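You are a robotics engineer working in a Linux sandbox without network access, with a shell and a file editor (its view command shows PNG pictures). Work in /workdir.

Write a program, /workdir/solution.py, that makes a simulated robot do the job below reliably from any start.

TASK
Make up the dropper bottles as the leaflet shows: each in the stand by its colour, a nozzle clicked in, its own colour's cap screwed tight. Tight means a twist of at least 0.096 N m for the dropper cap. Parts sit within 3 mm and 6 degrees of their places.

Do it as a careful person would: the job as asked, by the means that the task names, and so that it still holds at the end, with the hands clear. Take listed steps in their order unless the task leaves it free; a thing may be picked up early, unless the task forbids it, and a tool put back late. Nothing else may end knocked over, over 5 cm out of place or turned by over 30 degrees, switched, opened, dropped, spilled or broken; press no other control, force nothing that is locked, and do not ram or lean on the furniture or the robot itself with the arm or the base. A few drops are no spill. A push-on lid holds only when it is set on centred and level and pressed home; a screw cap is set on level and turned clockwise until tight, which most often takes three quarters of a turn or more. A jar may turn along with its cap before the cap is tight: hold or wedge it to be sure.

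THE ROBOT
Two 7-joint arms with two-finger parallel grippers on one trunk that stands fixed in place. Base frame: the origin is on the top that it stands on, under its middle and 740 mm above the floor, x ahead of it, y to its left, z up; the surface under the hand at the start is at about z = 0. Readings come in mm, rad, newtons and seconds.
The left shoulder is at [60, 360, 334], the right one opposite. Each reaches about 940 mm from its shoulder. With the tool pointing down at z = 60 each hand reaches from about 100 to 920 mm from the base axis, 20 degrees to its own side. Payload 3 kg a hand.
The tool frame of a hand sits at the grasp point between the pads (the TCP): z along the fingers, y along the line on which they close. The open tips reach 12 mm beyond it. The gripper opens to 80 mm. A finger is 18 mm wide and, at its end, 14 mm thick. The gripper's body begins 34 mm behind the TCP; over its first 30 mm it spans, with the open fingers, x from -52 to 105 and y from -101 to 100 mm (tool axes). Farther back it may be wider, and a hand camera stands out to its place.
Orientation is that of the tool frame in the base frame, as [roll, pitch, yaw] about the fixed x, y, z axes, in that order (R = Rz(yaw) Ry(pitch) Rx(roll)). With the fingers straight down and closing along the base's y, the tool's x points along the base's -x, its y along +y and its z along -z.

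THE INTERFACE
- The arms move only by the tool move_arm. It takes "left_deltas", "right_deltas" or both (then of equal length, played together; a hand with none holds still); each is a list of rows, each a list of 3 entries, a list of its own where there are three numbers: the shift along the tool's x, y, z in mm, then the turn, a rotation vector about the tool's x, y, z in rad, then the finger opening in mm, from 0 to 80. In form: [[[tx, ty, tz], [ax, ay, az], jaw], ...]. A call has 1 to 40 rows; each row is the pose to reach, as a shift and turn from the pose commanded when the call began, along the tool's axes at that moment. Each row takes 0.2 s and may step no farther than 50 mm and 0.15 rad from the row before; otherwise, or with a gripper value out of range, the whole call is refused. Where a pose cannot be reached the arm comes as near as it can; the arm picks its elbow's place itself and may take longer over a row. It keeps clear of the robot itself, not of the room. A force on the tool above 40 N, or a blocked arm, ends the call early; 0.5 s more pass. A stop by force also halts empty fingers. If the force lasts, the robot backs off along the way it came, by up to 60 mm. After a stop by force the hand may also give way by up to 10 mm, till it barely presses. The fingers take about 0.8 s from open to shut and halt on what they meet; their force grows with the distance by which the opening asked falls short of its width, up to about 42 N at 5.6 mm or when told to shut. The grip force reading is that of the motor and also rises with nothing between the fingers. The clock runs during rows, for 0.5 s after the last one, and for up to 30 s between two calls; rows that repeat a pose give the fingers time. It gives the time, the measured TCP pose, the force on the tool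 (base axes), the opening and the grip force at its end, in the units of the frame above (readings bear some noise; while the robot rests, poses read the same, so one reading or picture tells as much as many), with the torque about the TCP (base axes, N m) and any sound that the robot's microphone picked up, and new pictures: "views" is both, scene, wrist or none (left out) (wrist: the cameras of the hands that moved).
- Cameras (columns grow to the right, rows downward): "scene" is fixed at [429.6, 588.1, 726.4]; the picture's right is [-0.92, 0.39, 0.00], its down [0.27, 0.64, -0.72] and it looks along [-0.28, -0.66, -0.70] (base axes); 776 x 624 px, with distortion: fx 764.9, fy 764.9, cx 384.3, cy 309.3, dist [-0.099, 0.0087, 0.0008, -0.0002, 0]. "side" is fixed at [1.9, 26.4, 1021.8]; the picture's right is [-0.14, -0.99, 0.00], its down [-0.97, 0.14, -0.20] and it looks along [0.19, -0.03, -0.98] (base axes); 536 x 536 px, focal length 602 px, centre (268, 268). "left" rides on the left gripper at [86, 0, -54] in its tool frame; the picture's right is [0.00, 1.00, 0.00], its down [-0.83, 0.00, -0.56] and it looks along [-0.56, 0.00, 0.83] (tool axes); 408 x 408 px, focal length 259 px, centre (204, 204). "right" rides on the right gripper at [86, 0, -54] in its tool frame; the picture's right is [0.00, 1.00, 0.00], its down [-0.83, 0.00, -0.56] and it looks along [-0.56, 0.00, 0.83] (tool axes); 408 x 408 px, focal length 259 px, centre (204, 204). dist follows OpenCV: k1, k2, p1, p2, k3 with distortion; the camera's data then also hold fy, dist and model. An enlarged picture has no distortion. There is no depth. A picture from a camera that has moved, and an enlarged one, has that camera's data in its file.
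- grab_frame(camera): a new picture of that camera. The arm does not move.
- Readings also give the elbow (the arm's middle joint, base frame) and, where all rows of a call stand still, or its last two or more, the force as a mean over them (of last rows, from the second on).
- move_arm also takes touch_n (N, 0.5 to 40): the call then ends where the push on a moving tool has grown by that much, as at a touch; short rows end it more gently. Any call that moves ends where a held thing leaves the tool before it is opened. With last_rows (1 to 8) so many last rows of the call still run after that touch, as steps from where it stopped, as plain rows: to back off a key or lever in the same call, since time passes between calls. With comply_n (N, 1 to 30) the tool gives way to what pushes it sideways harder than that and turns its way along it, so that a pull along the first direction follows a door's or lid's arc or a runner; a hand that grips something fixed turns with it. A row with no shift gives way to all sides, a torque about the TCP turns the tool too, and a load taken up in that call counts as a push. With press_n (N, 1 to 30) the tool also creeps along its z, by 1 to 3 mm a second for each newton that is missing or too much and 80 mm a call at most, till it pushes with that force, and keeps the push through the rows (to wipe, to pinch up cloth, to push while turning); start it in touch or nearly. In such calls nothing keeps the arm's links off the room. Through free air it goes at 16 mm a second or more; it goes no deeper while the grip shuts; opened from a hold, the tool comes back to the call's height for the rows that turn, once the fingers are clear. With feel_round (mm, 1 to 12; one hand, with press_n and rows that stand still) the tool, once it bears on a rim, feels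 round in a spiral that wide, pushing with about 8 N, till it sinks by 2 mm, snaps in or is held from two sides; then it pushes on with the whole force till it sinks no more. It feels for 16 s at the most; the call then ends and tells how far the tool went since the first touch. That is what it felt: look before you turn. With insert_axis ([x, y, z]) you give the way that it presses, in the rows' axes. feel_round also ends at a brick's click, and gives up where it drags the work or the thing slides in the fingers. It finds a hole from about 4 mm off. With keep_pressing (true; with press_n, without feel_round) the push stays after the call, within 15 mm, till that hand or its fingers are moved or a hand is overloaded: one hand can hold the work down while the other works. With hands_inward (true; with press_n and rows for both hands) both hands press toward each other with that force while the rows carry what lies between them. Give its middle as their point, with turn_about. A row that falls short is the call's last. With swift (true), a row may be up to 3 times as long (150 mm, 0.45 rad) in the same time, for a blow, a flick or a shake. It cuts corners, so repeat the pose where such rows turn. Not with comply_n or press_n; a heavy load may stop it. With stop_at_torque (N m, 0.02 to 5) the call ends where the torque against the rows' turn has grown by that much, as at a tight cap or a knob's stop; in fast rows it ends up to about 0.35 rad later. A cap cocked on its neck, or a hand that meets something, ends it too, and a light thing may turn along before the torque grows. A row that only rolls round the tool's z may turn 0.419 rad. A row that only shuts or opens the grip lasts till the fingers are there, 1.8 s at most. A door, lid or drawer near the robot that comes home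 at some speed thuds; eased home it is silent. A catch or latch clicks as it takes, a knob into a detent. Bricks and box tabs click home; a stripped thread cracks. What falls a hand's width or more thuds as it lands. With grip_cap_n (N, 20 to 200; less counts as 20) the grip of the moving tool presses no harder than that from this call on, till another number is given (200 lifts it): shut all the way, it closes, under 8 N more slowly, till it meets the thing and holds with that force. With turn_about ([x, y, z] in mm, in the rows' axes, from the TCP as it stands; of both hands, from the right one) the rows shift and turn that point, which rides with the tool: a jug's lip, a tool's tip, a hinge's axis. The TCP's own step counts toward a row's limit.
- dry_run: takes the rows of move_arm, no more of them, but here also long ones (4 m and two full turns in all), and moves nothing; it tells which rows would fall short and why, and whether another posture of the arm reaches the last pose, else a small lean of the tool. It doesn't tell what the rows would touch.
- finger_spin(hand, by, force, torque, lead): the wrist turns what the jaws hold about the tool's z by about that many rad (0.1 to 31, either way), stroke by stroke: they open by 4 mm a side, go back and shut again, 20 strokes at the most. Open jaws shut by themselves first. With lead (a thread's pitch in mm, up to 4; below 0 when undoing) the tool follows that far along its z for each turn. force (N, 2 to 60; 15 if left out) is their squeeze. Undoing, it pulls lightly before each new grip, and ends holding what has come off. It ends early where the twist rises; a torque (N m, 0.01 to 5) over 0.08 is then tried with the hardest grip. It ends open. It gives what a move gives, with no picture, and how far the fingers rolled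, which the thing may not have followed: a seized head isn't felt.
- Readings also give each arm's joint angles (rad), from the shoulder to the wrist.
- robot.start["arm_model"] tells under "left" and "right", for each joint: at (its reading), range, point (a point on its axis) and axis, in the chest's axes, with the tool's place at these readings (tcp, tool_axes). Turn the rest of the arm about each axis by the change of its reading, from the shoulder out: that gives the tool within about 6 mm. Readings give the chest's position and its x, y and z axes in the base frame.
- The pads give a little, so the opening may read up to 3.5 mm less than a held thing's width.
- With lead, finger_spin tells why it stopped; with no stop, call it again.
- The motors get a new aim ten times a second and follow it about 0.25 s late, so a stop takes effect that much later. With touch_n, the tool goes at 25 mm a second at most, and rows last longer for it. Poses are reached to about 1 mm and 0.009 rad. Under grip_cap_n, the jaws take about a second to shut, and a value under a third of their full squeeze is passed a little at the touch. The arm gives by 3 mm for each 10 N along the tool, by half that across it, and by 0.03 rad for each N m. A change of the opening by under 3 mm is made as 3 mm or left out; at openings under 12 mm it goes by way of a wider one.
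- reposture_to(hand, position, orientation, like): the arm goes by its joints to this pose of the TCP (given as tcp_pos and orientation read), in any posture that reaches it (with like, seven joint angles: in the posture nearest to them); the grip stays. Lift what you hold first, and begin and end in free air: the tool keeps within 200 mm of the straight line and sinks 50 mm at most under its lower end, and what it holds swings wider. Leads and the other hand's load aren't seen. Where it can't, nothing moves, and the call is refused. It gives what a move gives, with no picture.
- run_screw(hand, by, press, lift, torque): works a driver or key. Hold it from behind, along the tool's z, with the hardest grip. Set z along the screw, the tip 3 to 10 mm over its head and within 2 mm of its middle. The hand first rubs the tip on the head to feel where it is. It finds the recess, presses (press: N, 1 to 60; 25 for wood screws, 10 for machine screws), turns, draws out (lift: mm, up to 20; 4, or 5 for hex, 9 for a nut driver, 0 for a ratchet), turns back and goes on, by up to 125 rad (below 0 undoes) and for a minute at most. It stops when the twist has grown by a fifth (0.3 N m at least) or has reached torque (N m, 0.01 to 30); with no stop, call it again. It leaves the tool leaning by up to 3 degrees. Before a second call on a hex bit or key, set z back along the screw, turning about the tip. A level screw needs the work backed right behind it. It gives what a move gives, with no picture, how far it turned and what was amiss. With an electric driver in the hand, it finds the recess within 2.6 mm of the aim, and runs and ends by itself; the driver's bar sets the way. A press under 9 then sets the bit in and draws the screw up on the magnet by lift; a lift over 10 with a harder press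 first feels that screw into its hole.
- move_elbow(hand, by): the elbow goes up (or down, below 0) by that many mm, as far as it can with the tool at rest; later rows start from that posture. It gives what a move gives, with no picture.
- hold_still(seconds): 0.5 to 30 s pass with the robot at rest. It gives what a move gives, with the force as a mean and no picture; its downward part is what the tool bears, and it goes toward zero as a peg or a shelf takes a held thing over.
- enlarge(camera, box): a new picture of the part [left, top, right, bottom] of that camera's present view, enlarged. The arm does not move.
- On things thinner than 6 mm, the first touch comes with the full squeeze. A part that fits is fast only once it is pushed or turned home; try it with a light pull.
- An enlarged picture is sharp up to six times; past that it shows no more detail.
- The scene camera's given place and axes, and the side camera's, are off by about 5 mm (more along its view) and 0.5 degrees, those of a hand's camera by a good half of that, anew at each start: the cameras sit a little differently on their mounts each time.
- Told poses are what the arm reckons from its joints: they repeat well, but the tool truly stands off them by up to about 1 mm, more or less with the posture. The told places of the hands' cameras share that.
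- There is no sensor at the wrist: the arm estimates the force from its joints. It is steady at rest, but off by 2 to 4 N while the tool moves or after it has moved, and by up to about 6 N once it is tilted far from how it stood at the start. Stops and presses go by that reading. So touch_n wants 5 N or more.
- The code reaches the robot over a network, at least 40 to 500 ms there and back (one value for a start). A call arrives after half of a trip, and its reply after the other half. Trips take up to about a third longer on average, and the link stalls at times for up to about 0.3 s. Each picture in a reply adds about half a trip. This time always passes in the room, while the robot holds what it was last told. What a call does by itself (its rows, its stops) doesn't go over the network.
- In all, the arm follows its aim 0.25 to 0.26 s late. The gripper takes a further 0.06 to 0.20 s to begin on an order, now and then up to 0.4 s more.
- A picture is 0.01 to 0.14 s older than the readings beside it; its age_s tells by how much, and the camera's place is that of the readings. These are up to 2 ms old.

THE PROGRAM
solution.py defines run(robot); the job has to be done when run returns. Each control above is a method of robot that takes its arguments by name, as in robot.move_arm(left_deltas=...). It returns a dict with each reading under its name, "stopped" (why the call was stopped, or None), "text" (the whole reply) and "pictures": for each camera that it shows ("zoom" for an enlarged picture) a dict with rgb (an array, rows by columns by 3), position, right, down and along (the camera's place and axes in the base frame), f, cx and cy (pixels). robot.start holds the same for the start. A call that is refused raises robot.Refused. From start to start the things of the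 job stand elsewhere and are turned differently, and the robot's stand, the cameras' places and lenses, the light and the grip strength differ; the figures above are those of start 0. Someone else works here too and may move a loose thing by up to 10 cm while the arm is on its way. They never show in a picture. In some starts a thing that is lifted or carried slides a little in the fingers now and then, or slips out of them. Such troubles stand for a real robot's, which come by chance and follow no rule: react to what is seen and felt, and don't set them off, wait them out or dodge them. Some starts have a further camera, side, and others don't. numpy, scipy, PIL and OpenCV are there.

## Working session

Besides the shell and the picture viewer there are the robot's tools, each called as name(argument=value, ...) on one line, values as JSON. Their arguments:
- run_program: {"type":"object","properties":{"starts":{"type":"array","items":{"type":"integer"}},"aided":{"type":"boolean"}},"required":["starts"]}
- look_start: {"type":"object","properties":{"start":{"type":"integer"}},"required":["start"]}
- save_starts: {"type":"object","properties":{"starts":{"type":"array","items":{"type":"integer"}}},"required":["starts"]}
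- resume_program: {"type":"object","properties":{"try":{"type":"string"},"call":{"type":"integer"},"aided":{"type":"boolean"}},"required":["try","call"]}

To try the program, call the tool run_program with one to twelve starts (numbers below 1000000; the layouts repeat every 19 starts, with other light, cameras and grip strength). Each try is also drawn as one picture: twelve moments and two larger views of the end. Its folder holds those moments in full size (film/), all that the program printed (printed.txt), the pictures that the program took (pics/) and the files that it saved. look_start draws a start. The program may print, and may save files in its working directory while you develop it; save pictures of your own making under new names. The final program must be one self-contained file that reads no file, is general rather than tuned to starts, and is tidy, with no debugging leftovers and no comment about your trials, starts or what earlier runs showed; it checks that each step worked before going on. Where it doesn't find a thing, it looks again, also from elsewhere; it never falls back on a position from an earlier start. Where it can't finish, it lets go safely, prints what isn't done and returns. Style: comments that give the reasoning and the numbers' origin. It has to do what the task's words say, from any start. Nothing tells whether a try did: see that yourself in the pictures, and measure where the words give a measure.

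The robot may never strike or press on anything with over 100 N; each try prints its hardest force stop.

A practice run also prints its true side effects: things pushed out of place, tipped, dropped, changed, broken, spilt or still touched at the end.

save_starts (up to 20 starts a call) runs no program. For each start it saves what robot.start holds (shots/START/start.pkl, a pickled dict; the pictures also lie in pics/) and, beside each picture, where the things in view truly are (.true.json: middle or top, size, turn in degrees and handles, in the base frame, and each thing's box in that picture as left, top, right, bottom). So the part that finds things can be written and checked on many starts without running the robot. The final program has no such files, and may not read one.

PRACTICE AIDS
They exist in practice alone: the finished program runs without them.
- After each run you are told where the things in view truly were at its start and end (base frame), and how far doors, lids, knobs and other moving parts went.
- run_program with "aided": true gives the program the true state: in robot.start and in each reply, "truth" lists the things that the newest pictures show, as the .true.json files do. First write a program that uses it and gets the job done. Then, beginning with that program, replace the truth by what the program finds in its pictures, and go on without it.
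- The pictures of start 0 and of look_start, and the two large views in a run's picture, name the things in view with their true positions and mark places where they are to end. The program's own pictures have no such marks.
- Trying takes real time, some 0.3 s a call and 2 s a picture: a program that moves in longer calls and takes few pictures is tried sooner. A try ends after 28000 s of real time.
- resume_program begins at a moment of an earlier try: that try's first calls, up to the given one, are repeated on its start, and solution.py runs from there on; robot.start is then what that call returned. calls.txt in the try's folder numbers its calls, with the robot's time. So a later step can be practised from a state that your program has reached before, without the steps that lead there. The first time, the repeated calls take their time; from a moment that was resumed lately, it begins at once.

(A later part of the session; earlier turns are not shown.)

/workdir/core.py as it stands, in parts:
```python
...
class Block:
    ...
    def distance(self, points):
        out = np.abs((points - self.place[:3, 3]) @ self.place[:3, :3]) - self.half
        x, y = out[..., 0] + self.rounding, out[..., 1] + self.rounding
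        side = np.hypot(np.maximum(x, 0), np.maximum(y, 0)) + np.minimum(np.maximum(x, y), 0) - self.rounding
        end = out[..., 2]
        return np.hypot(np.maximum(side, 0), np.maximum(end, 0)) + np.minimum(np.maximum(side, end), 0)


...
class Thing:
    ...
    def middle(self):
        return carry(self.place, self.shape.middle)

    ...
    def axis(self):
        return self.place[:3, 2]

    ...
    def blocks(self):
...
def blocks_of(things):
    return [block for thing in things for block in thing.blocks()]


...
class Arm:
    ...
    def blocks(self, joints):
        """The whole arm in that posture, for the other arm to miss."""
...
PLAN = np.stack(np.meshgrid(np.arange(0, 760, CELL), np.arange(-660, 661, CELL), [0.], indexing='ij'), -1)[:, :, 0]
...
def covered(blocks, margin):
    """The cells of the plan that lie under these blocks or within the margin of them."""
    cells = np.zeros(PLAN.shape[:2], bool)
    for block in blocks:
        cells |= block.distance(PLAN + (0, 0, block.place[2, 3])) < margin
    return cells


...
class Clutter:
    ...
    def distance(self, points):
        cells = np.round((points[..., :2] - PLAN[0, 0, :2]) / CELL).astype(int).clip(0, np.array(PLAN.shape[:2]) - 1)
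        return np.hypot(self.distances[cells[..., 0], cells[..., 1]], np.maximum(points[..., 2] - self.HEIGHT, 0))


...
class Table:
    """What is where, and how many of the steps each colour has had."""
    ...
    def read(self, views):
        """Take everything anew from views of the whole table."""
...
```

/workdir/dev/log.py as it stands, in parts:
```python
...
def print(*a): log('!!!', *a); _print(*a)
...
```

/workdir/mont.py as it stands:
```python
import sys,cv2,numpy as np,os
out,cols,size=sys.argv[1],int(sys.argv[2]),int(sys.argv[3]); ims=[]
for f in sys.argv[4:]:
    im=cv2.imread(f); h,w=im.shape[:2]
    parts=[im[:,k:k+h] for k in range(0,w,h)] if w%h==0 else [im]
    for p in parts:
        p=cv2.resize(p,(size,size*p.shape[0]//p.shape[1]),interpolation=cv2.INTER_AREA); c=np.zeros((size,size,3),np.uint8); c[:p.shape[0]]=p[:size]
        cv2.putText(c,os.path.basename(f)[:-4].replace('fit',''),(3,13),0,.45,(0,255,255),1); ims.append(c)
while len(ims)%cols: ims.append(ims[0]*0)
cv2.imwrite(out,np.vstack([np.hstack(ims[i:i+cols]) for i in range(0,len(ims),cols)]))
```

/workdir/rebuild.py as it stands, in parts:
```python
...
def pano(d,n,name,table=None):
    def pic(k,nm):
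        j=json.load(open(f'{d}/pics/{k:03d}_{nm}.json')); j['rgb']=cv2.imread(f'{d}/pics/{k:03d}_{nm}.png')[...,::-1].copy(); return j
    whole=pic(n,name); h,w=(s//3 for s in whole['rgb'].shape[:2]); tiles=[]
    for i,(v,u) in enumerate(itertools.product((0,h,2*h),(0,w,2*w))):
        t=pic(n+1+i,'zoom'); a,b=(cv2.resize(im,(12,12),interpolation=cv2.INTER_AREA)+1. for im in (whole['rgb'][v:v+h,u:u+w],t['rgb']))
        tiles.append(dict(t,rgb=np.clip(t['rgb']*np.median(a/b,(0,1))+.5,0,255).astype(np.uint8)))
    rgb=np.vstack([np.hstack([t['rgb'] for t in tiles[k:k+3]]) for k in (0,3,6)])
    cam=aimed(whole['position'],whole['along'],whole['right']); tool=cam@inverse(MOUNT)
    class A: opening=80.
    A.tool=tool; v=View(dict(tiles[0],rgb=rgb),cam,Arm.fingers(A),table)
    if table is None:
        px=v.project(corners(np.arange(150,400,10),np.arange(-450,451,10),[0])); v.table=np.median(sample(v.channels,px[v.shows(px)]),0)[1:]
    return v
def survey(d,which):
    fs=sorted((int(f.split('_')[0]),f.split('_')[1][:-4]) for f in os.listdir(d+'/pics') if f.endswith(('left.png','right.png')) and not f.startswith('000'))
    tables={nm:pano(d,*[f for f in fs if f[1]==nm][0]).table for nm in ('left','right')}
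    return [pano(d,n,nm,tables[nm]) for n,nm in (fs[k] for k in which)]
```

```bash
cd /workdir && cat src/p7*.py
```

```text
# ---------------------------------------------------------------- the job

GRIP = 20.          # N: the least that can be asked; it holds every part, and does not squash the thin cap
FIRM_GRIP = 32.     # N: lets the pads give a cap well over the twist at which they stop
THREAD_PITCH = 3.
CAP_CLEAR = 36.     # an opening that leaves 5 mm on each side of a cap
TOUCH = 10.         # N: well over the 2 to 4 N by which the force reading drifts
GIVE = 0.3          # mm by which the arm gives for each N along the tool
TWIST = 0.3         # N m: three times what counts as tight, and clear of the torque reading's noise
# Poses for looking over the table (x, y on the arm's own side, z, tilt); the second pair if the first is not enough.
LOOKOUTS = (((350, 360, 400, 0.55), (350, 80, 400, 0.42)), ((400, 240, 400, 0.55), (270, -30, 340, 0.4)))


def has_slid(before, now):
    """A held part is measured to 3 mm along the camera's view and to 0.04 rad; more than that is a slide."""
    distance, angle = apart(before, now)
    return distance > 4.2 or angle > 0.09


class Job:
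    def __init__(self, robot):
        readings = dict(robot.start, whole=robot.start['pictures'])
        self.arms = [Arm(robot, name, readings) for name in ('left', 'right')]
        self.table = Table()
        self.failures = []      # tool poses at which a grasp has failed
        self.pending = set()    # the colours whose next part may be on its seat, but is not known to be home

    # ------------------------------------------------------------ getting about

    def other(self, arm):
        return self.arms[arm is self.arms[0]]

    def idle(self, arm):
        """The other arm's blocks while it waits at home."""
        return self.other(arm).blocks(self.other(arm).home)

    def travel(self, arm, goal):
        if np.abs(goal - arm.joints).max() < 0.05:
            return
        other = self.other(arm)
        blocks = self.table.blocks() + other.blocks(other.joints) + (other.held.blocks() if other.load else [])
        legs, level = route(arm, goal, blocks)
        for joints, tools in legs:
            arm.trail.append(joints)
            try:
                arm.follow(tools) if level else arm.repose(joints)
            except Stopped:     # something unseen is there: go back, and keep away from now on
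                self.table.bumps.append(post(arm.tool, 5, -5, 5))
                arm.follow(tools[np.abs(joints - arm.joints).sum(1).argmin()::-1])
                raise

    def park(self, arm):
        """If no way home is free from here, an empty hand goes back along the way it came until one is."""
        for joints in arm.trail[::-1] + [None]:
            try:
                self.travel(arm, arm.home)
                break
            except Changed:
                if arm.load or joints is None:
                    raise
                arm.repose(joints[np.abs(joints - arm.joints).sum(1).argmin()::-1])
        arm.trail.clear()

    def clear(self):
        """From any state: both hands empty and at home."""
        for arm in self.arms:
            arm.load = arm.load if arm.opening > 3 else None
            arm.withdraw()
        for arm in sorted(self.arms, key=lambda arm: bool(arm.load)):
            if arm.load:
                self.put_down(arm)
            if self.table.leaflet is None and arm.tool[2, 3] < 390:     # nothing is known yet: straight up, over all
                arm.move(shift(-20, 0, 400 - arm.tool[2, 3]) @ arm.tool)
            self.park(arm)

    # ------------------------------------------------------------ looking

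    def survey(self):
        views = []
        for lookouts in LOOKOUTS:
            for arm in self.arms:
                for x, y, z, tilt in lookouts:
                    self.travel(arm, arm.chain.solve([pointing_down(x, arm.side * y, z, tilt)])[0][0])
                    if arm.mount is MOUNT:
                        arm.calibrate()
                    arm.grip(80)
                    views.append(arm.panorama())
                self.park(arm)
            try:
                self.table.read(views)
            except Trouble:
                if lookouts is LOOKOUTS[-1]:
                    raise
                continue
            for colour in sorted(self.pending):
                self.resume(colour)
            if not self.table.missing():
                return
        self.table.search(views)
        self.look_round_stand()

    def look_round_stand(self):
        """The bottles may hide a fallen part from the lookouts, so look down each side of the stand, and on its top.

        At 380 mm the whole hand is higher than the leaflet; 70 mm out, it looks past the bottles to the stand's foot.
        """
        for side in (Y, -Y, X, -X, np.zeros(3)):
            foot = side * (*STAND_HALF, 0)
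            foot, eye = carry(self.table.stand.place, [foot, foot + 70 * side + 380 * Z])
            options = []
            for arm in self.arms:
                paths = [[aimed(eye, foot - eye) @ turn(Z * roll) @ inverse(arm.mount)] for roll in rolls('cap')]
                joints, costs = postures(arm, paths, 80, self.table.blocks() + self.idle(arm))
                options += zip(costs + np.abs(joints - arm.joints).max(1), itertools.repeat(arm), joints)
            cost, arm, joints = min(options, key=first)
            if self.table.missing() and np.isfinite(cost):
                with contextlib.suppress(Changed):      # no way leads there
                    self.park(self.other(arm))
                    self.travel(arm, joints)
                    self.table.search([arm.look(foot, 135)])

    def measure_fixtures(self, arm, part):
        """Where the fingers will pass close by the stand or the holder, the survey is not exact enough."""
        for thing in self.table.fixtures:
            if thing.blocks()[0].distance(part.middle) < 40:
                blocks = blocks_of(self.table.things(thing))
                view = arm.look(part.middle, 70)
                thing.place, _ = fit([view], thing.shape, thing.place, (3, 3, 0, 0, 0, 0.02), 5, blocks)

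    def measure_resting(self, part, views, radius=8):
        """Fit a resting part to the views of an approach. The newest has to show it, since it may have been moved."""
        blocks = blocks_of(self.table.things(part))
        found = refit(views, part, blocks)
        match = score(views[-1:], found, blocks)
        if len(views) == 1:     # from close by, it may turn out to rest in another way
            better, other = identify(views, part.kind, part.colour, part.middle, self.table.things(part), radius)
            if better > match + 0.08:
                match, found = better, other
        if match < MATCH - 0.1:
            raise Trouble(f'the {part} is no longer where it was')
        turned = part.kind == 'cap' and found.axis @ part.axis < 0     # its outline is the same both ways round
        part.place, part.leans = found.place @ turn(Y * np.pi * turned), found.leans
        if part.kind == 'cap':
            part.place = right_way_round(views, part)

    def measure_held(self, holder, views):
        """Fit the holder's load. The pads fix it along their y, but it may have slid or swung between them."""
        part, axes = holder.held, holder.tool[:3, :3]
        blocks = finger_blocks(holder.tool, holder.opening)
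        best = 0, None
        for x, z, swing in [(0, 0, 0), *itertools.product((0, -4, 4), (0, -5, 5), (0, -0.2, 0.2))]:
            start = holder.tool @ shift(x, 0, z) @ turn(Y * swing) @ inverse(holder.load[1])
            place, match = fit(views, part.shape, start, (3, 1, 3, 0.02, 0.1, 0.02), 3, blocks, axes)
            best = max(best, (match, place), key=first)
            if match > 0.7 and not has_slid(part.place, place):
                break
        if best[0] < 0.4:
            raise Trouble(f'the {part} is not to be seen in the {holder.name} hand')
        return best[1]

    def check_hold(self, arm, planned):
        """Measure the arm's hold of its load. A part that has slid is not safe to put in; it is to be taken anew."""
        part, view = arm.load[0], arm.look(arm.held.middle, arm.held.shape.radius + 8)
        place, taken = self.measure_held(arm, [view]), arm.tool @ inverse(planned)
        if has_slid(taken, place):
            arm.load = part, inverse(place) @ arm.tool
            raise Changed(f'the {part} has slid in the {arm.name} hand')
        # One view tells depth poorly. It was taken to 0.3 mm, and if it has crept since, then downward.
        spread = (0.2, 0.5, 2, 0.005, 0.006, 0.005) if planned[2, 2] < -0.9 else (1, 0.5, 1, 0.005, 0.01, 0.005)
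        place, _ = fit([view], part.shape, taken, spread, 3, finger_blocks(arm.tool, arm.opening), arm.tool[:3, :3])
        return inverse(place) @ arm.tool

    def measure_seat(self, arm, kind, colour):
        """Where a part has to go: by the stand for a bottle, else by the bottle's neck or its nozzle."""
        seat, stand = self.table.seat(kind, colour), self.table.stand
        if kind == 'bottle':
            views = [arm.look(stand.middle, 125), arm.look(seat[:3, 3] + (0, 0, STAND_HEIGHT), 50)]
            place, blocks = stand.place, blocks_of(self.table.things(stand) + [arm.held])
            for reach in (7, 3):
                place, match = fit(views, STAND, place, FLAT, reach, blocks)
            if match < 0.4:
                raise Trouble('the stand is no longer where it was')
            stand.place = place
            return self.table.seat(kind, colour)
        below = STEPS[STEPS.index(kind) - 1]
        place = self.look_at_seat(arm, below, colour, self.table.seat(below, colour), 3, 0)
        if place is None:
            raise Trouble(f'the {colour} {below} is no longer in its place')
        return shift(*place[:2, 3] - seat[:2, 3]) @ seat

    def look_at_seat(self, arm, kind, colour, seat, aside, over, cocked=False):
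        """The pose of a part that may be so far beside and over its seat; None if it does not show there.

        A part that has fallen on the neck may sit there cocked by about 0.3 rad; that has to match better.
        """
        shape = NECK if kind == 'bottle' else SHAPES[kind]
        blocks = blocks_of(self.table.things(colour) + ([arm.held] if arm.load else []))
        if kind == 'nozzle':
            blocks.append(post(seat, NECK_RADIUS, -20, 0))
        view = arm.look(carry(seat, shape.middle + Z * over / 2), shape.radius + 8 + over / 2)
        # Rims and steps give edges that lie close behind each other in the picture, so several starts are tried.
        starts = [(shift(*ahead * view.camera[:2, 1], z) @ seat, 0)
                  for z in range(0, over + 1, 4) for ahead in (0, -2, 2)]
        if cocked:
            mouth = shift(*seat[:2, 3], MOUTH)
            starts += [(mouth @ turn(0.27 * heading(angle)) @ shift(z=z) @ inverse(mouth) @ seat, 0.1)
                       for angle in np.arange(8) * np.pi / 4 for z in (5, 10)]
        best = 0, None
        for start, tilt in starts:
            place, match = fit([view], shape, start, (aside, aside, over, tilt, tilt, 0), 3, blocks)
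            best = max(best, (match - tilt - abs(place[2, 3] - seat[2, 3]) / 200, place), key=first)
        # An empty pocket has edges that may pass for a neck, so the shoulder has to show the colour too.
        empty = kind == 'bottle' and tints([view], carry(seat, ring(13, 60)))[COLOURS.index(colour)] < 0.2
        return best[1] if best[0] > 0.38 and not empty else None

    def look_at_cap(self, arm, colour):
        """The pose of the cap between the open fingers; None unless it stands upright and clear of both pads."""
        upright, gap = arm.tool @ inverse(top_hold('cap')), arm.opening / 2 - CAP_RADIUS
        view = arm.look(upright[:3, 3], CAP.radius + 14)
        blocks = blocks_of(self.table.things(colour)) + finger_blocks(arm.tool, arm.opening)
        best = 0, None
        for z, y in itertools.product((0, -4, 4), (0, -gap, gap)):      # it may hang on a pad and tip the bottle
            start = upright @ shift(0, y, z) @ turn(-X * y / 100)
            place, match = fit([view], CAP, start, (3, 3, 3, 0.02, 0.02, 0), 3, blocks)
            best = max(best, (match, place), key=first)
            if best[0] > 0.7 and y == gap:
                break
        match, place = best
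        x, y, _ = carry(inverse(arm.tool) @ place, (0, 0, TOP_GRASP['cap'][0]))
        return place if match > 0.5 and abs(y) < gap - 1.8 and abs(x) < 5 else None

    # ------------------------------------------------------------ choosing what to do

    def ways(self, part, uses, table):
        """The ways in which either arm can take a part, cheapest first. What has failed costs more, twice is out."""
        options, found = sorted(grasps(part, uses), key=lambda grasp: grasp.cost), []
        for start in range(0, len(options), 300):
            if len(found) > 30 and found[30].cost < options[start].cost:
                break
            for arm in self.arms:
                for way in ways_to_take(arm, part, options[start:start + 300], table.blocks(part) + self.idle(arm)):
                    gaps = (apart(part.place @ way.grasp.hold, tool) for tool in self.failures)
                    failed = sum(far < 10 and angle < 0.3 for far, angle in gaps)
                    if failed < 2:
                        found.append(way._replace(cost=way.cost + 3 * failed))
            found.sort(key=first)
        return found

    def seating(self, arm, kind, hold, colour):
        blocks = self.table.filled(kind).blocks(colour) + self.idle(arm)
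        return way_to_seat(arm, kind, hold, self.table.seat(kind, colour), blocks)

    def direct(self, part, table):
        """The best way to put a part in without setting it down between: cost, way and colour; or None."""
        best = np.inf, None, None
        ways = self.ways(part, DIRECT, table)
        for colour in self.table.takers(part):
            for way in ways:
                if way.cost + 1 > best[0]:
                    break
                fitter, hold = ((way.arm, way.grasp.hold) if way.grasp.use == 'fit' else
                                (self.other(way.arm), top_hold(part.kind)))
                best = min(best, (way.cost + self.seating(fitter, part.kind, hold, colour)[0], way, colour), key=first)
        return best if best[0] < np.inf else None

    def advance(self):
        """Do the next thing. Parts in tight spots are moved out first, before more is built up beside them."""
        table = self.table
        kind = STEPS[min(table.stage.values())]
        for part in table.parts:
            if not self.direct(part, table.filled(part.kind)) and (self.relocate(part) or self.unseat(part)):
                return
        due = [part for part in table.parts if part.kind == kind]
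        if not due:
            raise Trouble(f'no loose {kind} is to be seen')
        plans = [(*plan, part) for part in due if (plan := self.direct(part, table))]
< truncated lines 277-384 >
...andy places for a load, each with the posture over it.

        They are clear of the other loose parts, and of the blocks that mark room needed for something else.
        """
        part, hold = load
        later = self.table.filled(part.kind)
        later.parts = others
        places = ways_to_put(arm, part, hold, opening, later.blocks() + self.idle(arm) + list(needed))
        for place, joints in itertools.islice(places, 48):
            if self.is_handy(part.at(place).laid_flat() if part.leans else part.at(place), later):
                yield place, joints

    def relocate(self, part, needed=()):
        """Move a part to a good place. False if there is no way to."""
        others = [other for other in self.table.parts if other is not part]
        for uses in (['fit'], ['move']) if part.kind == 'bottle' else [ANY]:    # a bottle is best set upright at once
            ways = self.ways(part, uses, self.table)
            # Ways of nearly the same cost are nearly alike, so each arm's first, ninth and seventeenth are tried.
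            chosen = [way for arm in self.arms for way in [way for way in ways if way.arm is arm][:17:8]]
            for way in sorted(chosen, key=first):
                load = as_set_down(part, way.grasp), way.grasp.hold
                if any(self.good_places(way.arm, load, way.grasp.opening, others, needed)):
                    self.take(part, way)
                    self.put_down(way.arm, needed)
                    return True
        return False

    def put_down(self, arm, needed=()):
        """Set the load down, and look where it has come to rest."""
        part, hold = arm.load
        self.park(self.other(arm))
        good = self.good_places(arm, arm.load, arm.opening + 12, self.table.parts, needed)
        free = ways_to_put(arm, part, hold, arm.opening + 12, self.table.blocks() + self.idle(arm))
        for place, joints in itertools.chain(itertools.islice(good, 12), itertools.islice(free, 24)):
            with contextlib.suppress(Changed):      # no way leads there
                self.travel(arm, joints)
                left = self.lower(arm, place @ hold)
                break
        else:       # it is set down on whatever is under it, and is not to be taken in the same way again
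            place = shift(z=-arm.held.lowest) @ arm.held.place
            self.failures += [place @ hold] * 2
            left = self.lower(arm, place @ hold)
        place = shift(z=max(left, 0)) @ place
        self.release(arm)
        arm.exit = arm.tool @ shift(z=-STANDOFF)
        arm.withdraw()
        part = part.at(place)
        self.table.parts.append(part)
        self.measure_resting(part, [arm.look(part.middle, part.shape.radius + 30)], 25)

    def hand_over(self, giver, colour):
        """The other hand takes the load by its top, again with three looks on the way in. Gives that hand."""
        taker, part = self.other(giver), giver.load[0]
        near = giver.tool[:3, 3], self.table.seat(part.kind, colour)[:3, 3]
        giving, taking, hold = meeting(giver, taker, near, self.table.blocks())
        width, views = TOP_GRASP[part.kind][1], []
        self.travel(giver, giving)
        taker.grip(width + 12)
        self.travel(taker, taking)
        taker.exit = taker.tool
        for back in (STANDOFF, 45, 16):
            taker.move(giver.held.place @ hold @ shift(z=-back), 20, touch_n=TOUCH)
            views.append(taker.look(giver.held.middle, part.shape.radius + 5 + back / 10))
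            giver.load = part, inverse(self.measure_held(giver, views)) @ giver.tool
        taker.settle(giver.held.place @ hold @ shift(z=-10), touch_n=TOUCH)
        taker.settle(giver.held.place @ hold, touch_n=TOUCH)
        self.close(taker, part, width)
        taker.load = giver.held.set_upright(), hold
        self.release(giver)
        for arm in (taker, giver):
            arm.exit = arm.tool @ shift(z=-60)
        taker.withdraw()
        giver.withdraw()
        self.park(giver)
        return taker

    # ------------------------------------------------------------ putting parts in

    def put_in(self, arm, colour):
        part, planned = arm.load
        kind = part.kind
        self.pending.add(colour)
        cost, spin, joints = self.seating(arm, kind, planned, colour)
        if not np.isfinite(cost):
            raise Trouble(f'the {arm.name} arm cannot bring the {part} to its seat')
        self.travel(arm, joints)
        for _ in range(3):
            seat = self.measure_seat(arm, kind, colour)
            arm.load = part, self.check_hold(arm, planned)
            goal = seat @ spin @ arm.load[1]
            arm.exit = shift(z=HOVER[kind]) @ goal
            arm.settle(shift(z=ENTRY[kind]) @ goal, touch_n=TOUCH)
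            if kind == 'nozzle':    # pressed askew, it would be forced out of the fingers
                self.check_hold(arm, planned)
                entered = self.press(arm)
            else:                   # a cap comes to rest on its thread, 8 mm over its seat
                entered = self.insert(arm, shift(z=8 * (kind == 'cap')) @ goal)
            if entered:
                self.release(arm)
                self.finish(arm, kind, colour, seat)
                return
            arm.withdraw()
        raise Trouble(f'the {part} does not go in')

    def insert(self, arm, goal):
        """Lower a bottle or a cap, on past the push by which the lead-in centres it. False if it has not entered.

        A cap has 0.6 mm of play round the nozzle's flange, which is about what the arm errs by. If it stays there,
        5 mm high, it is lifted and tried a little aside; dragged across, it would only tip the bottle.
        """
        for angle in np.arange(6) * 0.8 * np.pi:
            left, aim = np.inf, shift(*0.9 * heading(angle) * (angle > 0)) @ goal
            arm.move(shift(z=arm.tool[2, 3] - goal[2, 3] + 3 * (angle > 0)) @ aim)
            for _ in range(4):
                before, left = left, self.lower(arm, aim)
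                if left < 3.5:
                    return True
                if left > before - 1:
                    break
        return False

    def press(self, arm):
        """Push a nozzle down in steps of 2 mm, with the fingertips on its flange. False if it has not entered.

        It snaps in from 3 mm over its seat. On the neck's rim it stays a plug's length high, 7 mm, and does not sink
        as the push grows; in the lead-in it has begun to sink by 23 N. The arm tells height to 2 mm.
        """
        idle, arm.sounds, touched = arm.force[2], '', -np.inf
        for _ in range(30):
            stopped = arm.play([shift(z=-2) @ arm.tool])['stopped']
            arm.rest()
            push, height = arm.force[2] - idle, arm.tool[2, 3] - TIP - FLANGE_HEIGHT - MOUTH
            touched = max(touched, height) if push > TOUCH else touched
            home = 'snap' in arm.sounds or height < 1
            entered = home or height < np.clip(touched - 1.5, 5, 6.5)
            if stopped or push > (20 if home else 45 if entered else 23):
                break
        arm.play([shift(z=GIVE * max(push, 0)) @ arm.tool])
        if entered and not home and height > 2.5:
            self.release(arm)
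            raise Trouble('the nozzle does not click in')
        return entered

    def screw(self, arm, colour, seat):
        """Screw a cap on, stroke by stroke. Gives its pose once it is tight, all the way down and clear of the pads."""
        blocks = self.table.blocks(colour) + self.idle(arm)
        tight, peels, turned, lowest = False, 0, 0., np.inf
        for _ in range(30):
            arm.grip(CAP_CLEAR)
            place = self.look_at_cap(arm, colour)
            if place is None:
                if peels == 6:
                    raise Trouble(f'the {colour} cap does not stand free between the fingers')
                tight, peels = False, peels + 1
                self.peel(arm, peels, blocks)
                continue
            height = place[2, 3] - seat[2, 3]
            if tight and height < 1.2:
                return place
            if height < lowest - 0.8:
                turned, lowest = 0., height
            elif turned > 4 * np.pi:    # a thread takes within one turn
                break
            back = free_roll(arm, blocks)[0]
            across = (arm.tool @ turn(-Z * back))[:3, 0]
            arm.roll(-back)
            arm.settle(aimed(place[:3, 3] + Z * TOP_GRASP['cap'][0], -Z, across), touch_n=TOUCH)
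            self.close(arm, 'cap', 2 * CAP_RADIUS)
            span = free_roll(arm, blocks)[1]
            # The height is good to half a mm, which is 1 rad of the thread.
            tight, turned = self.twist(arm, span, 2 * np.pi * height / THREAD_PITCH - 1), turned + span
        arm.grip(CAP_CLEAR)
        raise Trouble(f'the {colour} cap does not go down on its thread')

    def twist(self, arm, span, free):
        """Turn the cap by span at most, slowly after the free angle. True if the twist stops it twice at one angle.

        The square pocket keeps the bottle from turning; pressing down keeps the stand from turning.
        A stop takes effect a quarter of a second late, and a single one may be a jerk of the joints.
        """
        start, centre, stop, done, firm, tight = arm.joints[6], arm.tool[:2, 3], -1., 0., False, False
        for _ in range(16):
            stride, end = (0.2, min(free, span)) if done < min(free, span) - 0.2 else (0.03, span)
            count = min(int((end - done) / stride), 37)
            if count < 1:
                break
            if stride < 0.2 and not firm and done > free - 0.2:
                arm.grip(0, FIRM_GRIP)
                firm = True
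            rolls = np.r_[0, 0, 0, np.arange(1, count + 1) * stride]
            stopped = arm.step([turn(Z * roll) for roll in rolls], stop_at_torque=TWIST,
                               press_n=16 if firm else 8)['stopped']
            before, done = done, arm.chain.sense * (arm.joints[6] - start)
            if stopped and 'torque grew' in stopped:
                tight, stop = done - stop < 0.12, done
                if tight:
                    break
            elif stopped or done - before < rolls[-1] / 2:
                break
        # Take the push out, and set the bottle upright again: the hand gives way a little at each stop.
        arm.play([shift(*centre - arm.tool[:2, 3], GIVE * max(arm.force[2], 0)) @ arm.tool])
        return tight

    def peel(self, arm, attempt, blocks):
        """Free a pad on which the cap has caught: press the bottle into its pocket and shear sideways.

        The bottle tips by 7 mm before it bears on the pocket; the rest of the way builds up 15 to 25 N.
        A quarter turn of the open fingers then sets it upright again.
        """
        tool, slide = arm.tool, (17 if attempt < 3 else 21) * (-1) ** attempt
        way = np.vstack([np.linspace(start, end, count + 1)[1:] for start, end, count in (
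            ((0, 0, 0), (0, 0, 8), 3), ((0, 0, 8), (slide, 0, 8), 10), ((slide, 0, 8), (0, 0, 0), 5))])
        if arm.step([shift(*point) for point in way])['stopped']:
            arm.move(tool, 4)
        back = min(free_roll(arm, blocks)[0], np.pi / 2)
        arm.roll(-back)
        arm.roll(back)

    def finish(self, arm, kind, colour, seat):
        """With the open hand round a part on its seat: finish the step, draw back and see that the part is home."""
        if kind == 'cap':
            seat = shift(*self.screw(arm, colour, seat)[:2, 3] - seat[:2, 3]) @ seat
        arm.withdraw()
        place = self.look_at_seat(arm, kind, colour, seat, 1.5 if kind == 'bottle' else 0.7, 4)
        # The hand has felt it go home. The look, which tells height to 4 mm only, is for whether it has stayed there.
        if place is None or place[2, 3] - seat[2, 3] > 5.5:
            raise Trouble(f'the {colour} {kind} is not home')
        self.table.stage[colour] += 1
        self.pending.remove(colour)

    def resume(self, colour):
        """After trouble, a part that is not on the table may be on its seat: look, and finish it there."""
        kind = STEPS[self.table.stage[colour]]
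        tint = None if kind == 'nozzle' else colour
        if (kind, tint) not in self.table.missing():
            self.pending.remove(colour)
            return
        hold, (_, width), seat = top_hold(kind), TOP_GRASP[kind], self.table.seat(kind, colour)
        cost, spin, joints, arm = min(((*self.seating(arm, kind, hold, colour), arm) for arm in self.arms), key=first)
        if not np.isfinite(cost):
            raise Trouble(f'neither arm reaches the seat of the {colour} {kind}')
        arm.grip(width + 14)
        self.travel(arm, joints)
        place = self.look_at_seat(arm, kind, colour, seat, 2, 16, kind != 'bottle')
        if place is not None and angle_between(place[:3, 2], Z) > 0.12:     # cocked: it has to come off again
            self.table.parts.append(Thing(kind, place, tint, leans=True))
        elif place is not None:
            seat, arm.exit = shift(*place[:2, 3] - seat[:2, 3]) @ seat, arm.tool
            if kind != 'bottle':
                arm.settle(shift(z=place[2, 3] - seat[2, 3]) @ seat @ spin @ hold, touch_n=TOUCH)
            if kind == 'nozzle':
                self.close(arm, kind, width)
                entered = self.press(arm)
                self.release(arm)
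                if not entered:
                    raise Trouble(f'the nozzle on the {colour} bottle does not go in')
            self.finish(arm, kind, colour, seat)
        self.park(arm)

    def work(self):
        self.clear()
        self.survey()
        changes = 0
        for _ in range(24):     # nine parts, some of them moved first
            if not self.table.wanted():
                return
            try:
                self.advance()
            except Changed as change:
                changes += 1
                if changes > 4:
                    raise
                print(f'{change}; planning anew')
                self.clear()
        raise Trouble('the work does not get on')


def run(robot):
    """Work until all is done, or until eight attempts in a row have not got one part further."""
    job = Job(robot)
    setbacks = Trouble, robot.Refused, ValueError, cv2.error    # the last two: a picture with nothing to fit to
    attempts = Counter()        # by the number of parts that are left
    while job.table.wanted() and attempts[len(job.table.wanted())] < 8:
        attempts[len(job.table.wanted())] += 1
        try:
            job.work()
        except setbacks as setback:
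            print(f'{setback}; looking again')
    for _ in range(3):
        try:
            job.clear()
            break
        except setbacks as setback:
            print(setback)
    left = [f'{colour} {kind}' for colour in COLOURS for kind in job.table.due(colour)]
    print('Not done: ' + ', '.join(left) if left else 'All three bottles are made up.')
```

```bash
cd /workdir && sed -n 276,386p src/p7_job.py
```

```text
        plans = [(*plan, part) for part in due if (plan := self.direct(part, table))]
        if plans:
            _, way, colour, part = min(plans, key=first)
            self.take(part, way)
            self.put_in(way.arm if way.grasp.use == 'fit' else self.hand_over(way.arm, colour), colour)
            return
        if not any(self.make_room(part) for part in due):
            self.failures.clear()
            raise Trouble(f'there is no way to take the {due[0]}')

    def make_room(self, part):
        """Move a loose part away that hinders the best grasp of this one. False if there is none to move."""
        bare = copy.copy(self.table)
        bare.parts = []
        plan = self.direct(part, bare)
        for way in [plan[1]] if plan else self.ways(part, ANY, bare)[:1]:
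            needed = hand_blocks(part.place @ way.grasp.hold, way.grasp.opening)
            for other in self.table.parts:
                if other is not part and not ways_to_take(way.arm, part, [way.grasp], other.blocks()):
                    if self.relocate(other, needed):
                        return True
        return False

    def unseat(self, part):
        """Take open bottles out of the stand again if they bar the way to a fallen part. False if none do."""
        table, emptied = self.table, copy.copy(self.table)
        colours = [colour for colour in COLOURS if table.stage[colour] == 1]
        for chosen in (chosen for count in range(4) for chosen in itertools.combinations(colours, count)):
            emptied.stage = table.stage | dict.fromkeys(chosen, 0)
            if ways := self.ways(part, ANY, emptied):
                break
        else:
            return False
        for colour in chosen:
            bottle, table.stage[colour] = Thing('bottle', table.seat('bottle', colour), colour), 0
            table.parts.append(bottle)
            self.pending.add(colour)    # if it slips, it may drop back into its pocket
            if not self.relocate(bottle, hand_blocks(part.place @ ways[0].grasp.hold, ways[0].grasp.opening)):
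                table.parts.remove(bottle)
                table.stage[colour] = 1
                return False
        return bool(chosen)

    # ------------------------------------------------------------ handling parts

    def take(self, part, way):
        """Go in along the fingers and look three times on the way; grip the part and lift it."""
        arm, grasp, views = way.arm, way.grasp, []
        goal = part.place @ grasp.hold
        self.failures += [goal] * 2     # struck off again: one when the hand is there, one when the part is lifted
        self.park(self.other(arm))
        self.travel(arm, way.joints)
        arm.grip(grasp.opening)
        arm.exit = arm.tool
        self.measure_fixtures(arm, part)
        for back in (STANDOFF, 45, 16):
            arm.move(goal @ shift(z=-back), 20, touch_n=TOUCH)
            views.append(arm.look(part.middle, part.shape.radius + 5 + back / 10))
            self.measure_resting(part, views)
            alike = [option for option in grasps(part, [grasp.use])
                     if abs(option.opening - arm.jaw) < 1.5 and turned_by(part.place @ option.hold, goal) < 0.15]
            ways = ways_to_take(arm, part, alike, self.table.blocks(part) + self.idle(arm))
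            if not ways:
                raise Changed(f'the {part} cannot be taken as planned')
            grasp = min(ways, key=first).grasp
            goal = part.place @ grasp.hold
        arm.settle(goal @ shift(z=-10), touch_n=TOUCH)
        arm.settle(goal, touch_n=TOUCH)
        self.failures.pop()
        self.close(arm, part, grasp.width if grasp.use in DIRECT else None)
        self.table.parts.remove(part)
        arm.load, arm.exit = (as_set_down(part, grasp), grasp.hold), shift(z=LIFT) @ goal
        arm.withdraw()
        arm.rest()
        self.failures.pop()

    def close(self, arm, part, width):
        """Grip a part. The pads give, so the opening reads up to 3.5 mm less than its width."""
        opening = arm.jaw
        arm.grip(0, GRIP)
        if arm.opening < 4 or (width and not width - 3.5 < arm.opening < width + 1.5):
            arm.grip(opening)
            raise Trouble(f'the {arm.name} hand did not get hold of the {part}')

    def release(self, arm):
        arm.load = None
        arm.grip(arm.opening + 10)

    def lower(self, arm, goal):
        """Lower the load until it touches, to 3 mm under the goal if the fingers can. Gives the height left."""
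        depth = np.clip(placed([goal], finger_points(arm.opening))[..., 2].min() - SKIM, 0, 3)
        stride = max(2.5, (arm.tool[2, 3] - goal[2, 3]) / 30)       # slowly, since a stop comes a quarter second late
        stopped = arm.play(arm.line(shift(z=-depth) @ goal, stride), touch_n=8)['stopped']
        arm.rest()
        if not stopped and arm.tool[2, 3] > goal[2, 3] + 6:     # more than it gives without feeling a touch
            raise Changed(f'the {arm.name} arm does not get down')
        if not stopped:     # take the push out, or the hand would sink once it opens
            arm.play([shift(z=max(arm.tool[2, 3] - goal[2, 3] + depth, 0)) @ arm.tool])
        return arm.tool[2, 3] - goal[2, 3]

    def is_handy(self, part, table):
        """Whether a part can be put in with ease from where it rests, or be set upright if it is a lying bottle."""
        if part.kind == 'bottle' and part.axis[2] < 0.9:
            return any(way.cost < 8 for way in self.ways(part, ['fit'], table))
        plan = self.direct(part, table)
        return plan and plan[0] < (9 if part.kind == 'bottle' else 6)

    def good_places(self, arm, load, opening, others, needed):
        """Handy places for a load, each with the posture over it.

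        They are clear of the other loose parts, and of the blocks that mark room needed for something else.
```

```bash
cd /workdir && cat /tmp/d7.py; cat t_mock.py | head -70
```

```text
from t_mock import *
import core
bad=[(n,k,pl) for n,k,pl,ok in pickle.load(open(f'/tmp/moved{sys.argv[1]}.pkl','rb')) if not ok]
def world(n):
    T=pickle.load(open(f'v/world{n}.pkl','rb'))
    cells=(T.clutter.distances==0)&(PLAN[...,0]<T.leaflet.place[0,3]+180)
    T.clutter.distances=CELL*cv2.distanceTransform((~cells).astype(np.uint8),cv2.DIST_L2,5); return T
cases=[(n,world(n),Thing(k,pl,'red' if k!='nozzle' else None)) for n,k,pl in bad]
if sys.argv[1]=='3':
    T=pickle.load(open('/tmp/w76.pkl','rb')); cases.append((38,T,T.parts[0]))
    T=pickle.load(open('/tmp/w42.pkl','rb')); cases.append((42,T,[p for p in T.parts if str(p)=='yellow cap'][0]))
ap=core.approach_path
for n,T,q in cases:
    J=Job(Fake(n)); bare=copy.copy(T); bare.parts=[]; J.table=bare; row=[]
    for a in J.arms: setq(a,a.home)
    t0=time.time()
    for name,f in (("now",ap),):
        core.approach_path=f; w=J.ways(q,ANY,bare); row.append(f'{name}:{round(w[0].cost,1) if w else "-"}/{len(w)}')
        if w: break
    near=min([(b.distance(q.points).min(),nm) for nm,bs in (('base',BASES),('mast',[MAST,BRACKET]+FEET),('clutter',[T.clutter]),('leaf',T.leaflet.blocks()),('fix',blocks_of(T.fixtures)),('wall',T.blocks()[-1:])) for b in bs])
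    print(n,q,q.middle[:2].round(),near[1],round(near[0]),*row,f'{time.time()-t0:.0f}s',flush=True)
from sv import *
import sys,core,traceback
class Fake:
    class Refused(Exception): pass
    def __init__(s,n):
        R=pickle.load(open(sorted(glob.glob(f'/workdir/runs/*_start{n}/readings.pkl'))[-1],'rb')); s.start=dict(R,pictures=None)
def setq(a,q):
    T=a.chain.forward(q[None])[0][0]; R=a.readings; n=a.name
    R[n+'_joint angles']=q.tolist(); R[n+'_tcp_pos']=T[:3,3].tolist(); R[n+'_orientation']=Rotation.from_matrix(T[:3,:3]).as_euler('xyz').tolist()
LOG=[]
def follow(a,poses,**k):
    for p in poses[::3]+[poses[-1]] if isinstance(poses,list) else list(poses[::3])+[poses[-1]]:
        q,ok=a.chain.solve([p],a.joints)
        if not ok[0]: LOG.append('SHORT')
        setq(a,q[0])
Arm.follow=follow; Arm.repose=lambda a,q:(LOG.append(">"),setq(a,q[-1])); Arm.rest=lambda a:None; Arm.settle=lambda a,g,**k:a.move(g)
def grip(a,o,f=200): a.jaw=o; a.readings[a.name+'_grip_width']=o
Arm.grip=grip; Arm.look=lambda *a:None
Job.close=lambda s,a,p,w:a.grip(w or 15); Job.measure_fixtures=lambda *a:None
def mr(s,p,v,r=8):
    if r>8 and abs(p.axis[2])<.9: p.place=p.laid_flat().place
Job.measure_resting=mr
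Job.measure_held=lambda s,h,v:h.held.place; Job.measure_seat=lambda s,a,k,c:s.table.seat(k,c); Job.look_at_seat=lambda s,a,k,c,seat,*r:seat
Job.check_hold=lambda s,a,p:p
Job.lower=lambda s,a,g:(a.move(g),0)[1]; Job.press=lambda s,a:True
def screw(s,a,c,seat): LOG.append(f'roll{sum(free_roll(a,s.table.blocks(c)+s.idle(a))):.1f}'); return seat
Job.screw=screw
_take=Job.take
def take(s,p,w): LOG.append(f'\n   {p}{p.middle[:2].round()} {w.arm.name[0]}:{w.grasp.use}/{w.grasp.width:.0f}/{w.cost:.1f}'); _take(s,p,w)
Job.take=take
_pd=Job.put_down
def pd(s,a,*r): _pd(s,a,*r); LOG.append(f'PUT{s.table.parts[-1].middle[:2].round()}')
Job.put_down=pd
_m=core.meeting
def m(g,t,n,b):
    r=_m(g,t,n,b); LOG.append(f'meet{g.chain.forward(r[0][None])[0][0][:3,3].round()}'); return r
core.meeting=m
def sim(n,T):
    J=Job(Fake(n)); J.table=T; LOG.clear(); t0=time.time()
    for a in J.arms: setq(a,a.home)
    J.survey=lambda:None
    try: J.work(); J.clear(); res='ok'
    except Trouble as e: res=f'TROUBLE {e}'
    return res,time.time()-t0
if __name__=='__main__':
    for n in map(int,sys.argv[2:]):
        res,t=sim(n,pickle.load(open(f'v/world{n}.pkl','rb')))
        text=' '.join(LOG).replace('> ','>')
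        print('==',n,res,round(t),text if sys.argv[1]=='v' else ''.join('\n'+l for l in text.split('\n') if 'PUT' in l or 'SHORT' in l or (res!='ok' and text.endswith(l))))
```

```bash
cd /workdir && python mont.py /tmp/m75.png 2 700 runs/057_start75/pics/630_left.png runs/057_start75/pics/644_left.png runs/057_start75/pics/658_right.png runs/057_start75/pics/000_scene.png
```

```text
(no output)
```

View /tmp/m75.png

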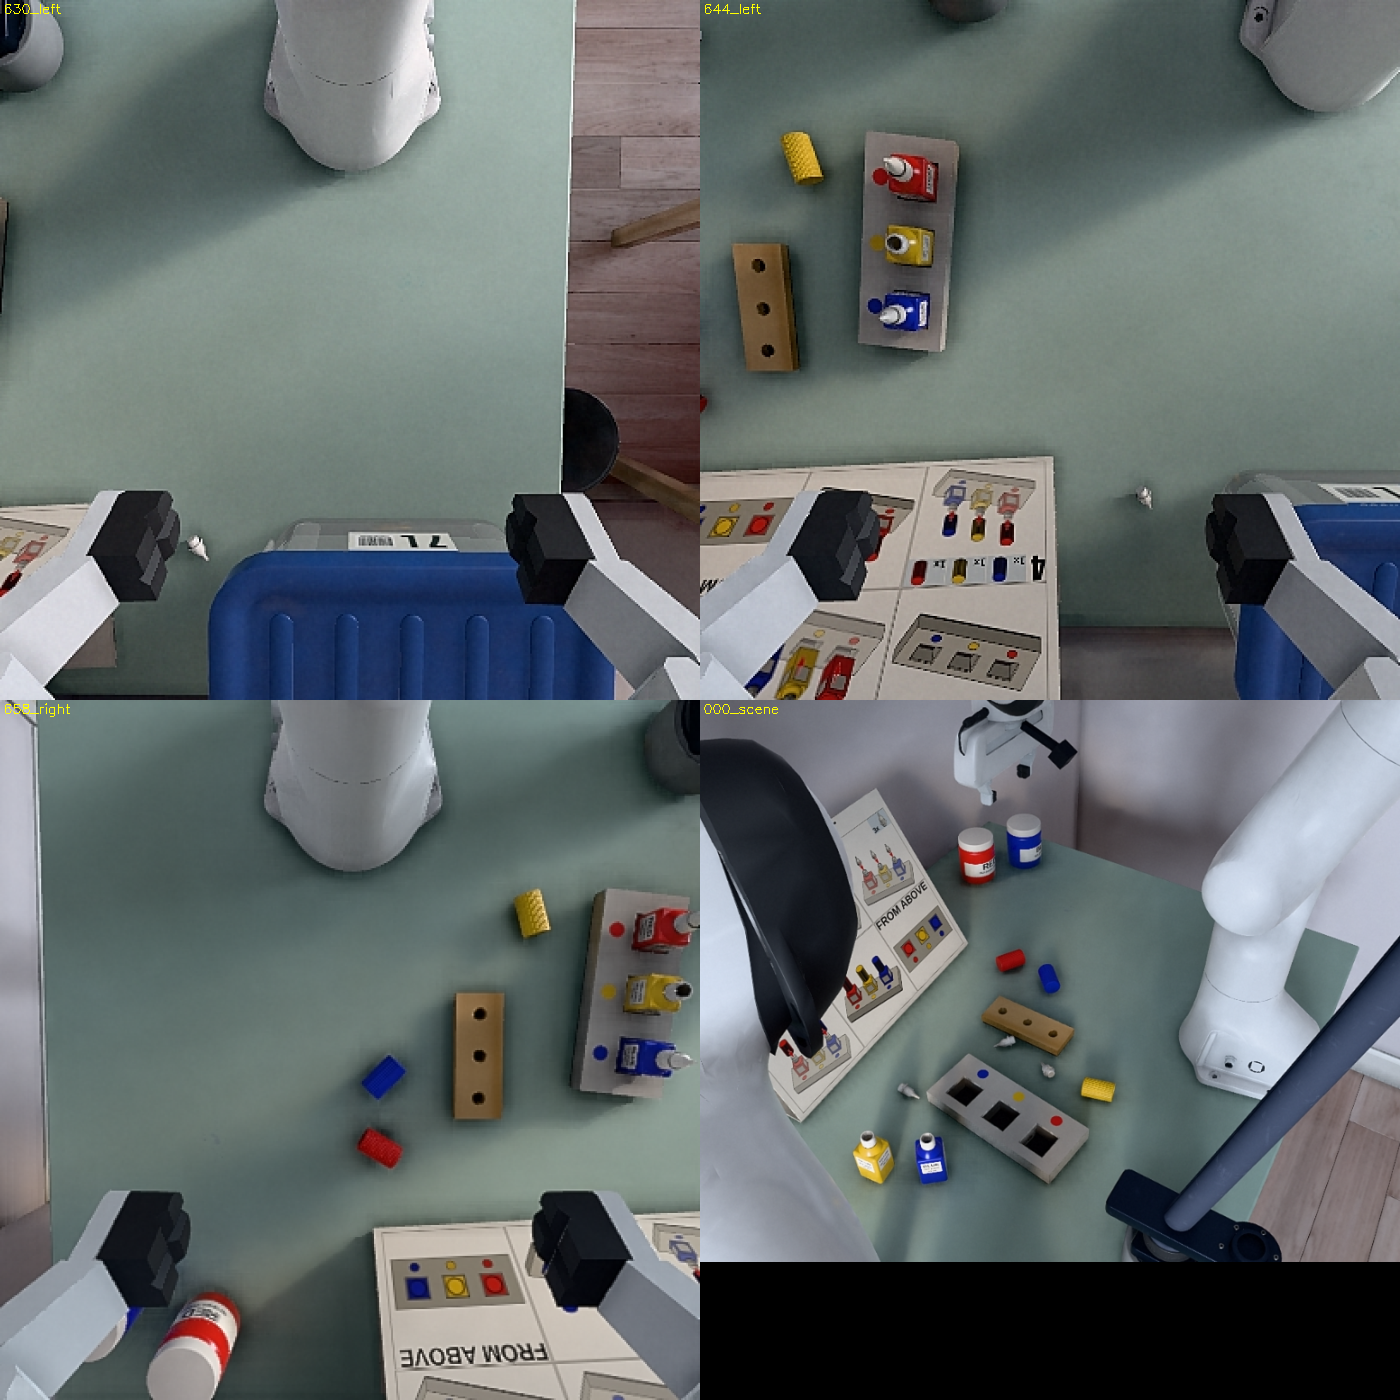

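```bash
cd /workdir && cat > /tmp/a75.py <<'E'
from rebuild import *
V=survey('runs/057_start75',[8,9,10,11])
T=Table(); T.stage={'red':2,'blue':2,'yellow':1}
T.read(V)
print(T.leaflet.place.round(2), T.stand.middle, T.holder.middle if T.holder else None)
for p in T.parts: print(p,p.middle.round(1),p.axis.round(2),p.leans)
pickle.dump(T,open('/tmp/w75.pkl','wb'))
img=np.full(PLAN.shape[:2]+(3,),255,np.uint8)
img[T.clutter.distances==0]=(200,100,0)
img[covered(T.leaflet.blocks(),0.1)]=(0,0,200)
img[covered(blocks_of(T.fixtures),0.1)]=(100,100,100)
img[covered(blocks_of(T.parts),0.1)]=(0,160,0)
cv2.imwrite('/tmp/plan75.png',cv2.resize(img[::-1,::-1],None,fx=2,fy=2,interpolation=cv2.INTER_NEAREST))
q=[p for p in T.parts if p.kind=='nozzle'][0]
print('clutter',T.clutter.distance(q.points).min(),'leaflet',[b.distance(q.points).min() for b in T.leaflet.blocks()])
for b in T.leaflet.blocks(): print(b.place.round(2),b.half)
E
PYTHONPATH=.:$PYTHONPATH timeout 500 python /tmp/a75.py
```

```text
Traceback (most recent call last):
  File "/tmp/a75.py", line 2, in <module>
    V=survey('runs/057_start75',[8,9,10,11])
  File "/workdir/rebuild.py", line 20, in survey
    tables={nm:pano(d,*[f for f in fs if f[1]==nm][0]).table for nm in ('left','right')}
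               ~~~~^^^^^^^^^^^^^^^^^^^^^^^^^^^^^^^^^^^
  File "/workdir/rebuild.py", line 9, in pano
    t=pic(n+1+i,'zoom'); a,b=(cv2.resize(im,(12,12),interpolation=cv2.INTER_AREA)+1. for im in (whole['rgb'][v:v+h,u:u+w],t['rgb']))
  File "/workdir/rebuild.py", line 6, in pic
    j=json.load(open(f'{d}/pics/{k:03d}_{nm}.json')); j['rgb']=cv2.imread(f'{d}/pics/{k:03d}_{nm}.png')[...,::-1].copy(); return j
                ~~~~^^^^^^^^^^^^^^^^^^^^^^^^^^^^^^^
FileNotFoundError: [Errno 2] No such file or directory: 'runs/057_start75/pics/020_zoom.json'
```

```bash
cd /workdir && python - <<'E'
s=open('rebuild.py').read()
s=s.replace("""    whole=pic(n,name);""","""    zs=sorted(k for k in (int(f.split('_')[0]) for f in os.listdir(d+'/pics') if f.endswith('zoom.png')) if k>n)
    whole=pic(n,name);""").replace("pic(n+1+i,'zoom')","pic(zs[i],'zoom')")
open('rebuild.py','w').write(s)
E
PYTHONPATH=.:$PYTHONPATH timeout 500 python /tmp/a75.py; grep -n "HAND_BOXES" -A12 src/p4_arm.py | head -70; grep -n "LEAFLET" -B1 -A3 src/p2_shapes.py
```

```text
[[   1.     -0.05    0.    517.02]
 [   0.05    1.      0.   -123.27]
 [   0.      0.      1.      0.  ]
 [   0.      0.      0.      1.  ]] [266.24 -65.09  13.  ] [ 330.58 -222.6     8.  ]
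blue cap [ 354.  -323.6   13.4] [-0.71  0.71  0.  ] False
red cap [ 431.3 -327.3   13.4] [0.52 0.86 0.  ] False
yellow cap [ 180.4 -166.5   13.9] [0.96 0.28 0.  ] False
nozzle [553.4 190.9   6.1] [ 0.86  0.44 -0.27] False
clutter 40.7720947265625 leaflet [np.float64(88.3470907431377), np.float64(88.45420472126038)]
[[   0.88   -0.05    0.47  635.96]
 [   0.05    1.      0.03 -116.72]
 [  -0.47    0.      0.88  106.47]
 [   0.      0.      0.      1.  ]] [ 60. 212. 155.]
[[   1.     -0.05    0.    611.87]
 [   0.05    1.      0.   -118.04]
 [   0.      0.      1.      0.  ]
 [   0.      0.      0.      1.  ]] [100. 212.   3.]
18:HAND_BOXES = np.array([((-32, -101, -100), (32, 101, PALM)),    # body
19-                       ((-52, -45, -72), (-32, 45, -39)),       # the block on its back
20-                       ((50, -22, -88), (106, 22, -44))])       # camera
21-HAND_POINTS = np.vstack([corners(*[np.linspace(low[k], high[k], int((high[k] - low[k]) / 16) + 2) for k in (0, 1)],
22:                                 (low[2], high[2])) for low, high in HAND_BOXES])
23-WRIST_BALLS = np.array([(0, 0, -135, 60), (0, 0, -175, 62), (0, 0, -225, 60)], float)    # x, y, z, radius
24-FOREARM_BALLS = ((0., 85), (0.25, 80), (0.5, 70), (0.75, 70), (1., 85))    # share of the way to the elbow, radius
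25-BASES = [post(shift(60, y), 80, 0, 330) for y in (-360, 360)]              # the columns under the shoulders
26-
27-
28-class Chain:
29-    """An arm's kinematics, for many postures at once."""
30-
31-    def __init__(self, model, chest):
32-        self.zero = np.array(model['at'])
33-        self.low, self.high = np.array(model['range']).T
34-        self.points = carry(chest, model['point'])
--
123:                                           for low, high in HAND_BOXES] + [post(tool, 50, -270, -100)]
124-
125-
126-def pointing_down(x, y, z, tilt):
127-    """A tool pose with the fingers closing along y and tilted toward the robot, so that the camera looks down."""
128-    return shift(x, y, z) @ turn(Y * (np.pi + tilt))
129-
130-
131-class Arm:
132-    """One arm with its gripper and camera. Both arms share the dict of the latest readings."""
133-
134-    def __init__(self, robot, name, readings):
135-        self.robot, self.name, self.readings = robot, name, readings
18-# Leaflet: an A3 sheet that leans back; origin in the middle of its lower edge, x away from the robot.
19:LEAFLET_HALF, LEAFLET_LENGTH, LEAFLET_LEAN = 210., 297., 0.52
20-
21-
22-class Shape:
--
44-HOLDER = Shape([lathe((0.5, 0, HOLDER_HALF), (0.5, HOLDER_HEIGHT, HOLDER_HALF))])
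45:LEAFLET = Shape([carry(turn(Y * LEAFLET_LEAN), corners([-4], (-LEAFLET_HALF, LEAFLET_HALF), (0, LEAFLET_LENGTH)))])
46:SHAPES = {'nozzle': NOZZLE, 'cap': CAP, 'bottle': BOTTLE, 'stand': STAND, 'holder': HOLDER, 'leaflet': LEAFLET}
47-
48-
49-def resting(kind, spot, level, azimuth, rise):
--
103-        if self.kind == 'leaflet':      # the sheet, a little steeper to be safe, and its foot behind it
104:            return [Block(place @ turn(Y * (LEAFLET_LEAN - 0.03)) @ shift(55, 0, 150), (60, LEAFLET_HALF + 2, 155)),
105:                    Block(place @ shift(95), (100, LEAFLET_HALF + 2, 3))]
106-        half, height = (STAND_HALF, STAND_HEIGHT) if self.kind == 'stand' else (HOLDER_HALF, HOLDER_HEIGHT)
107-        return [Block(place @ shift(z=height / 2), (*half, height / 2))]
108-
```

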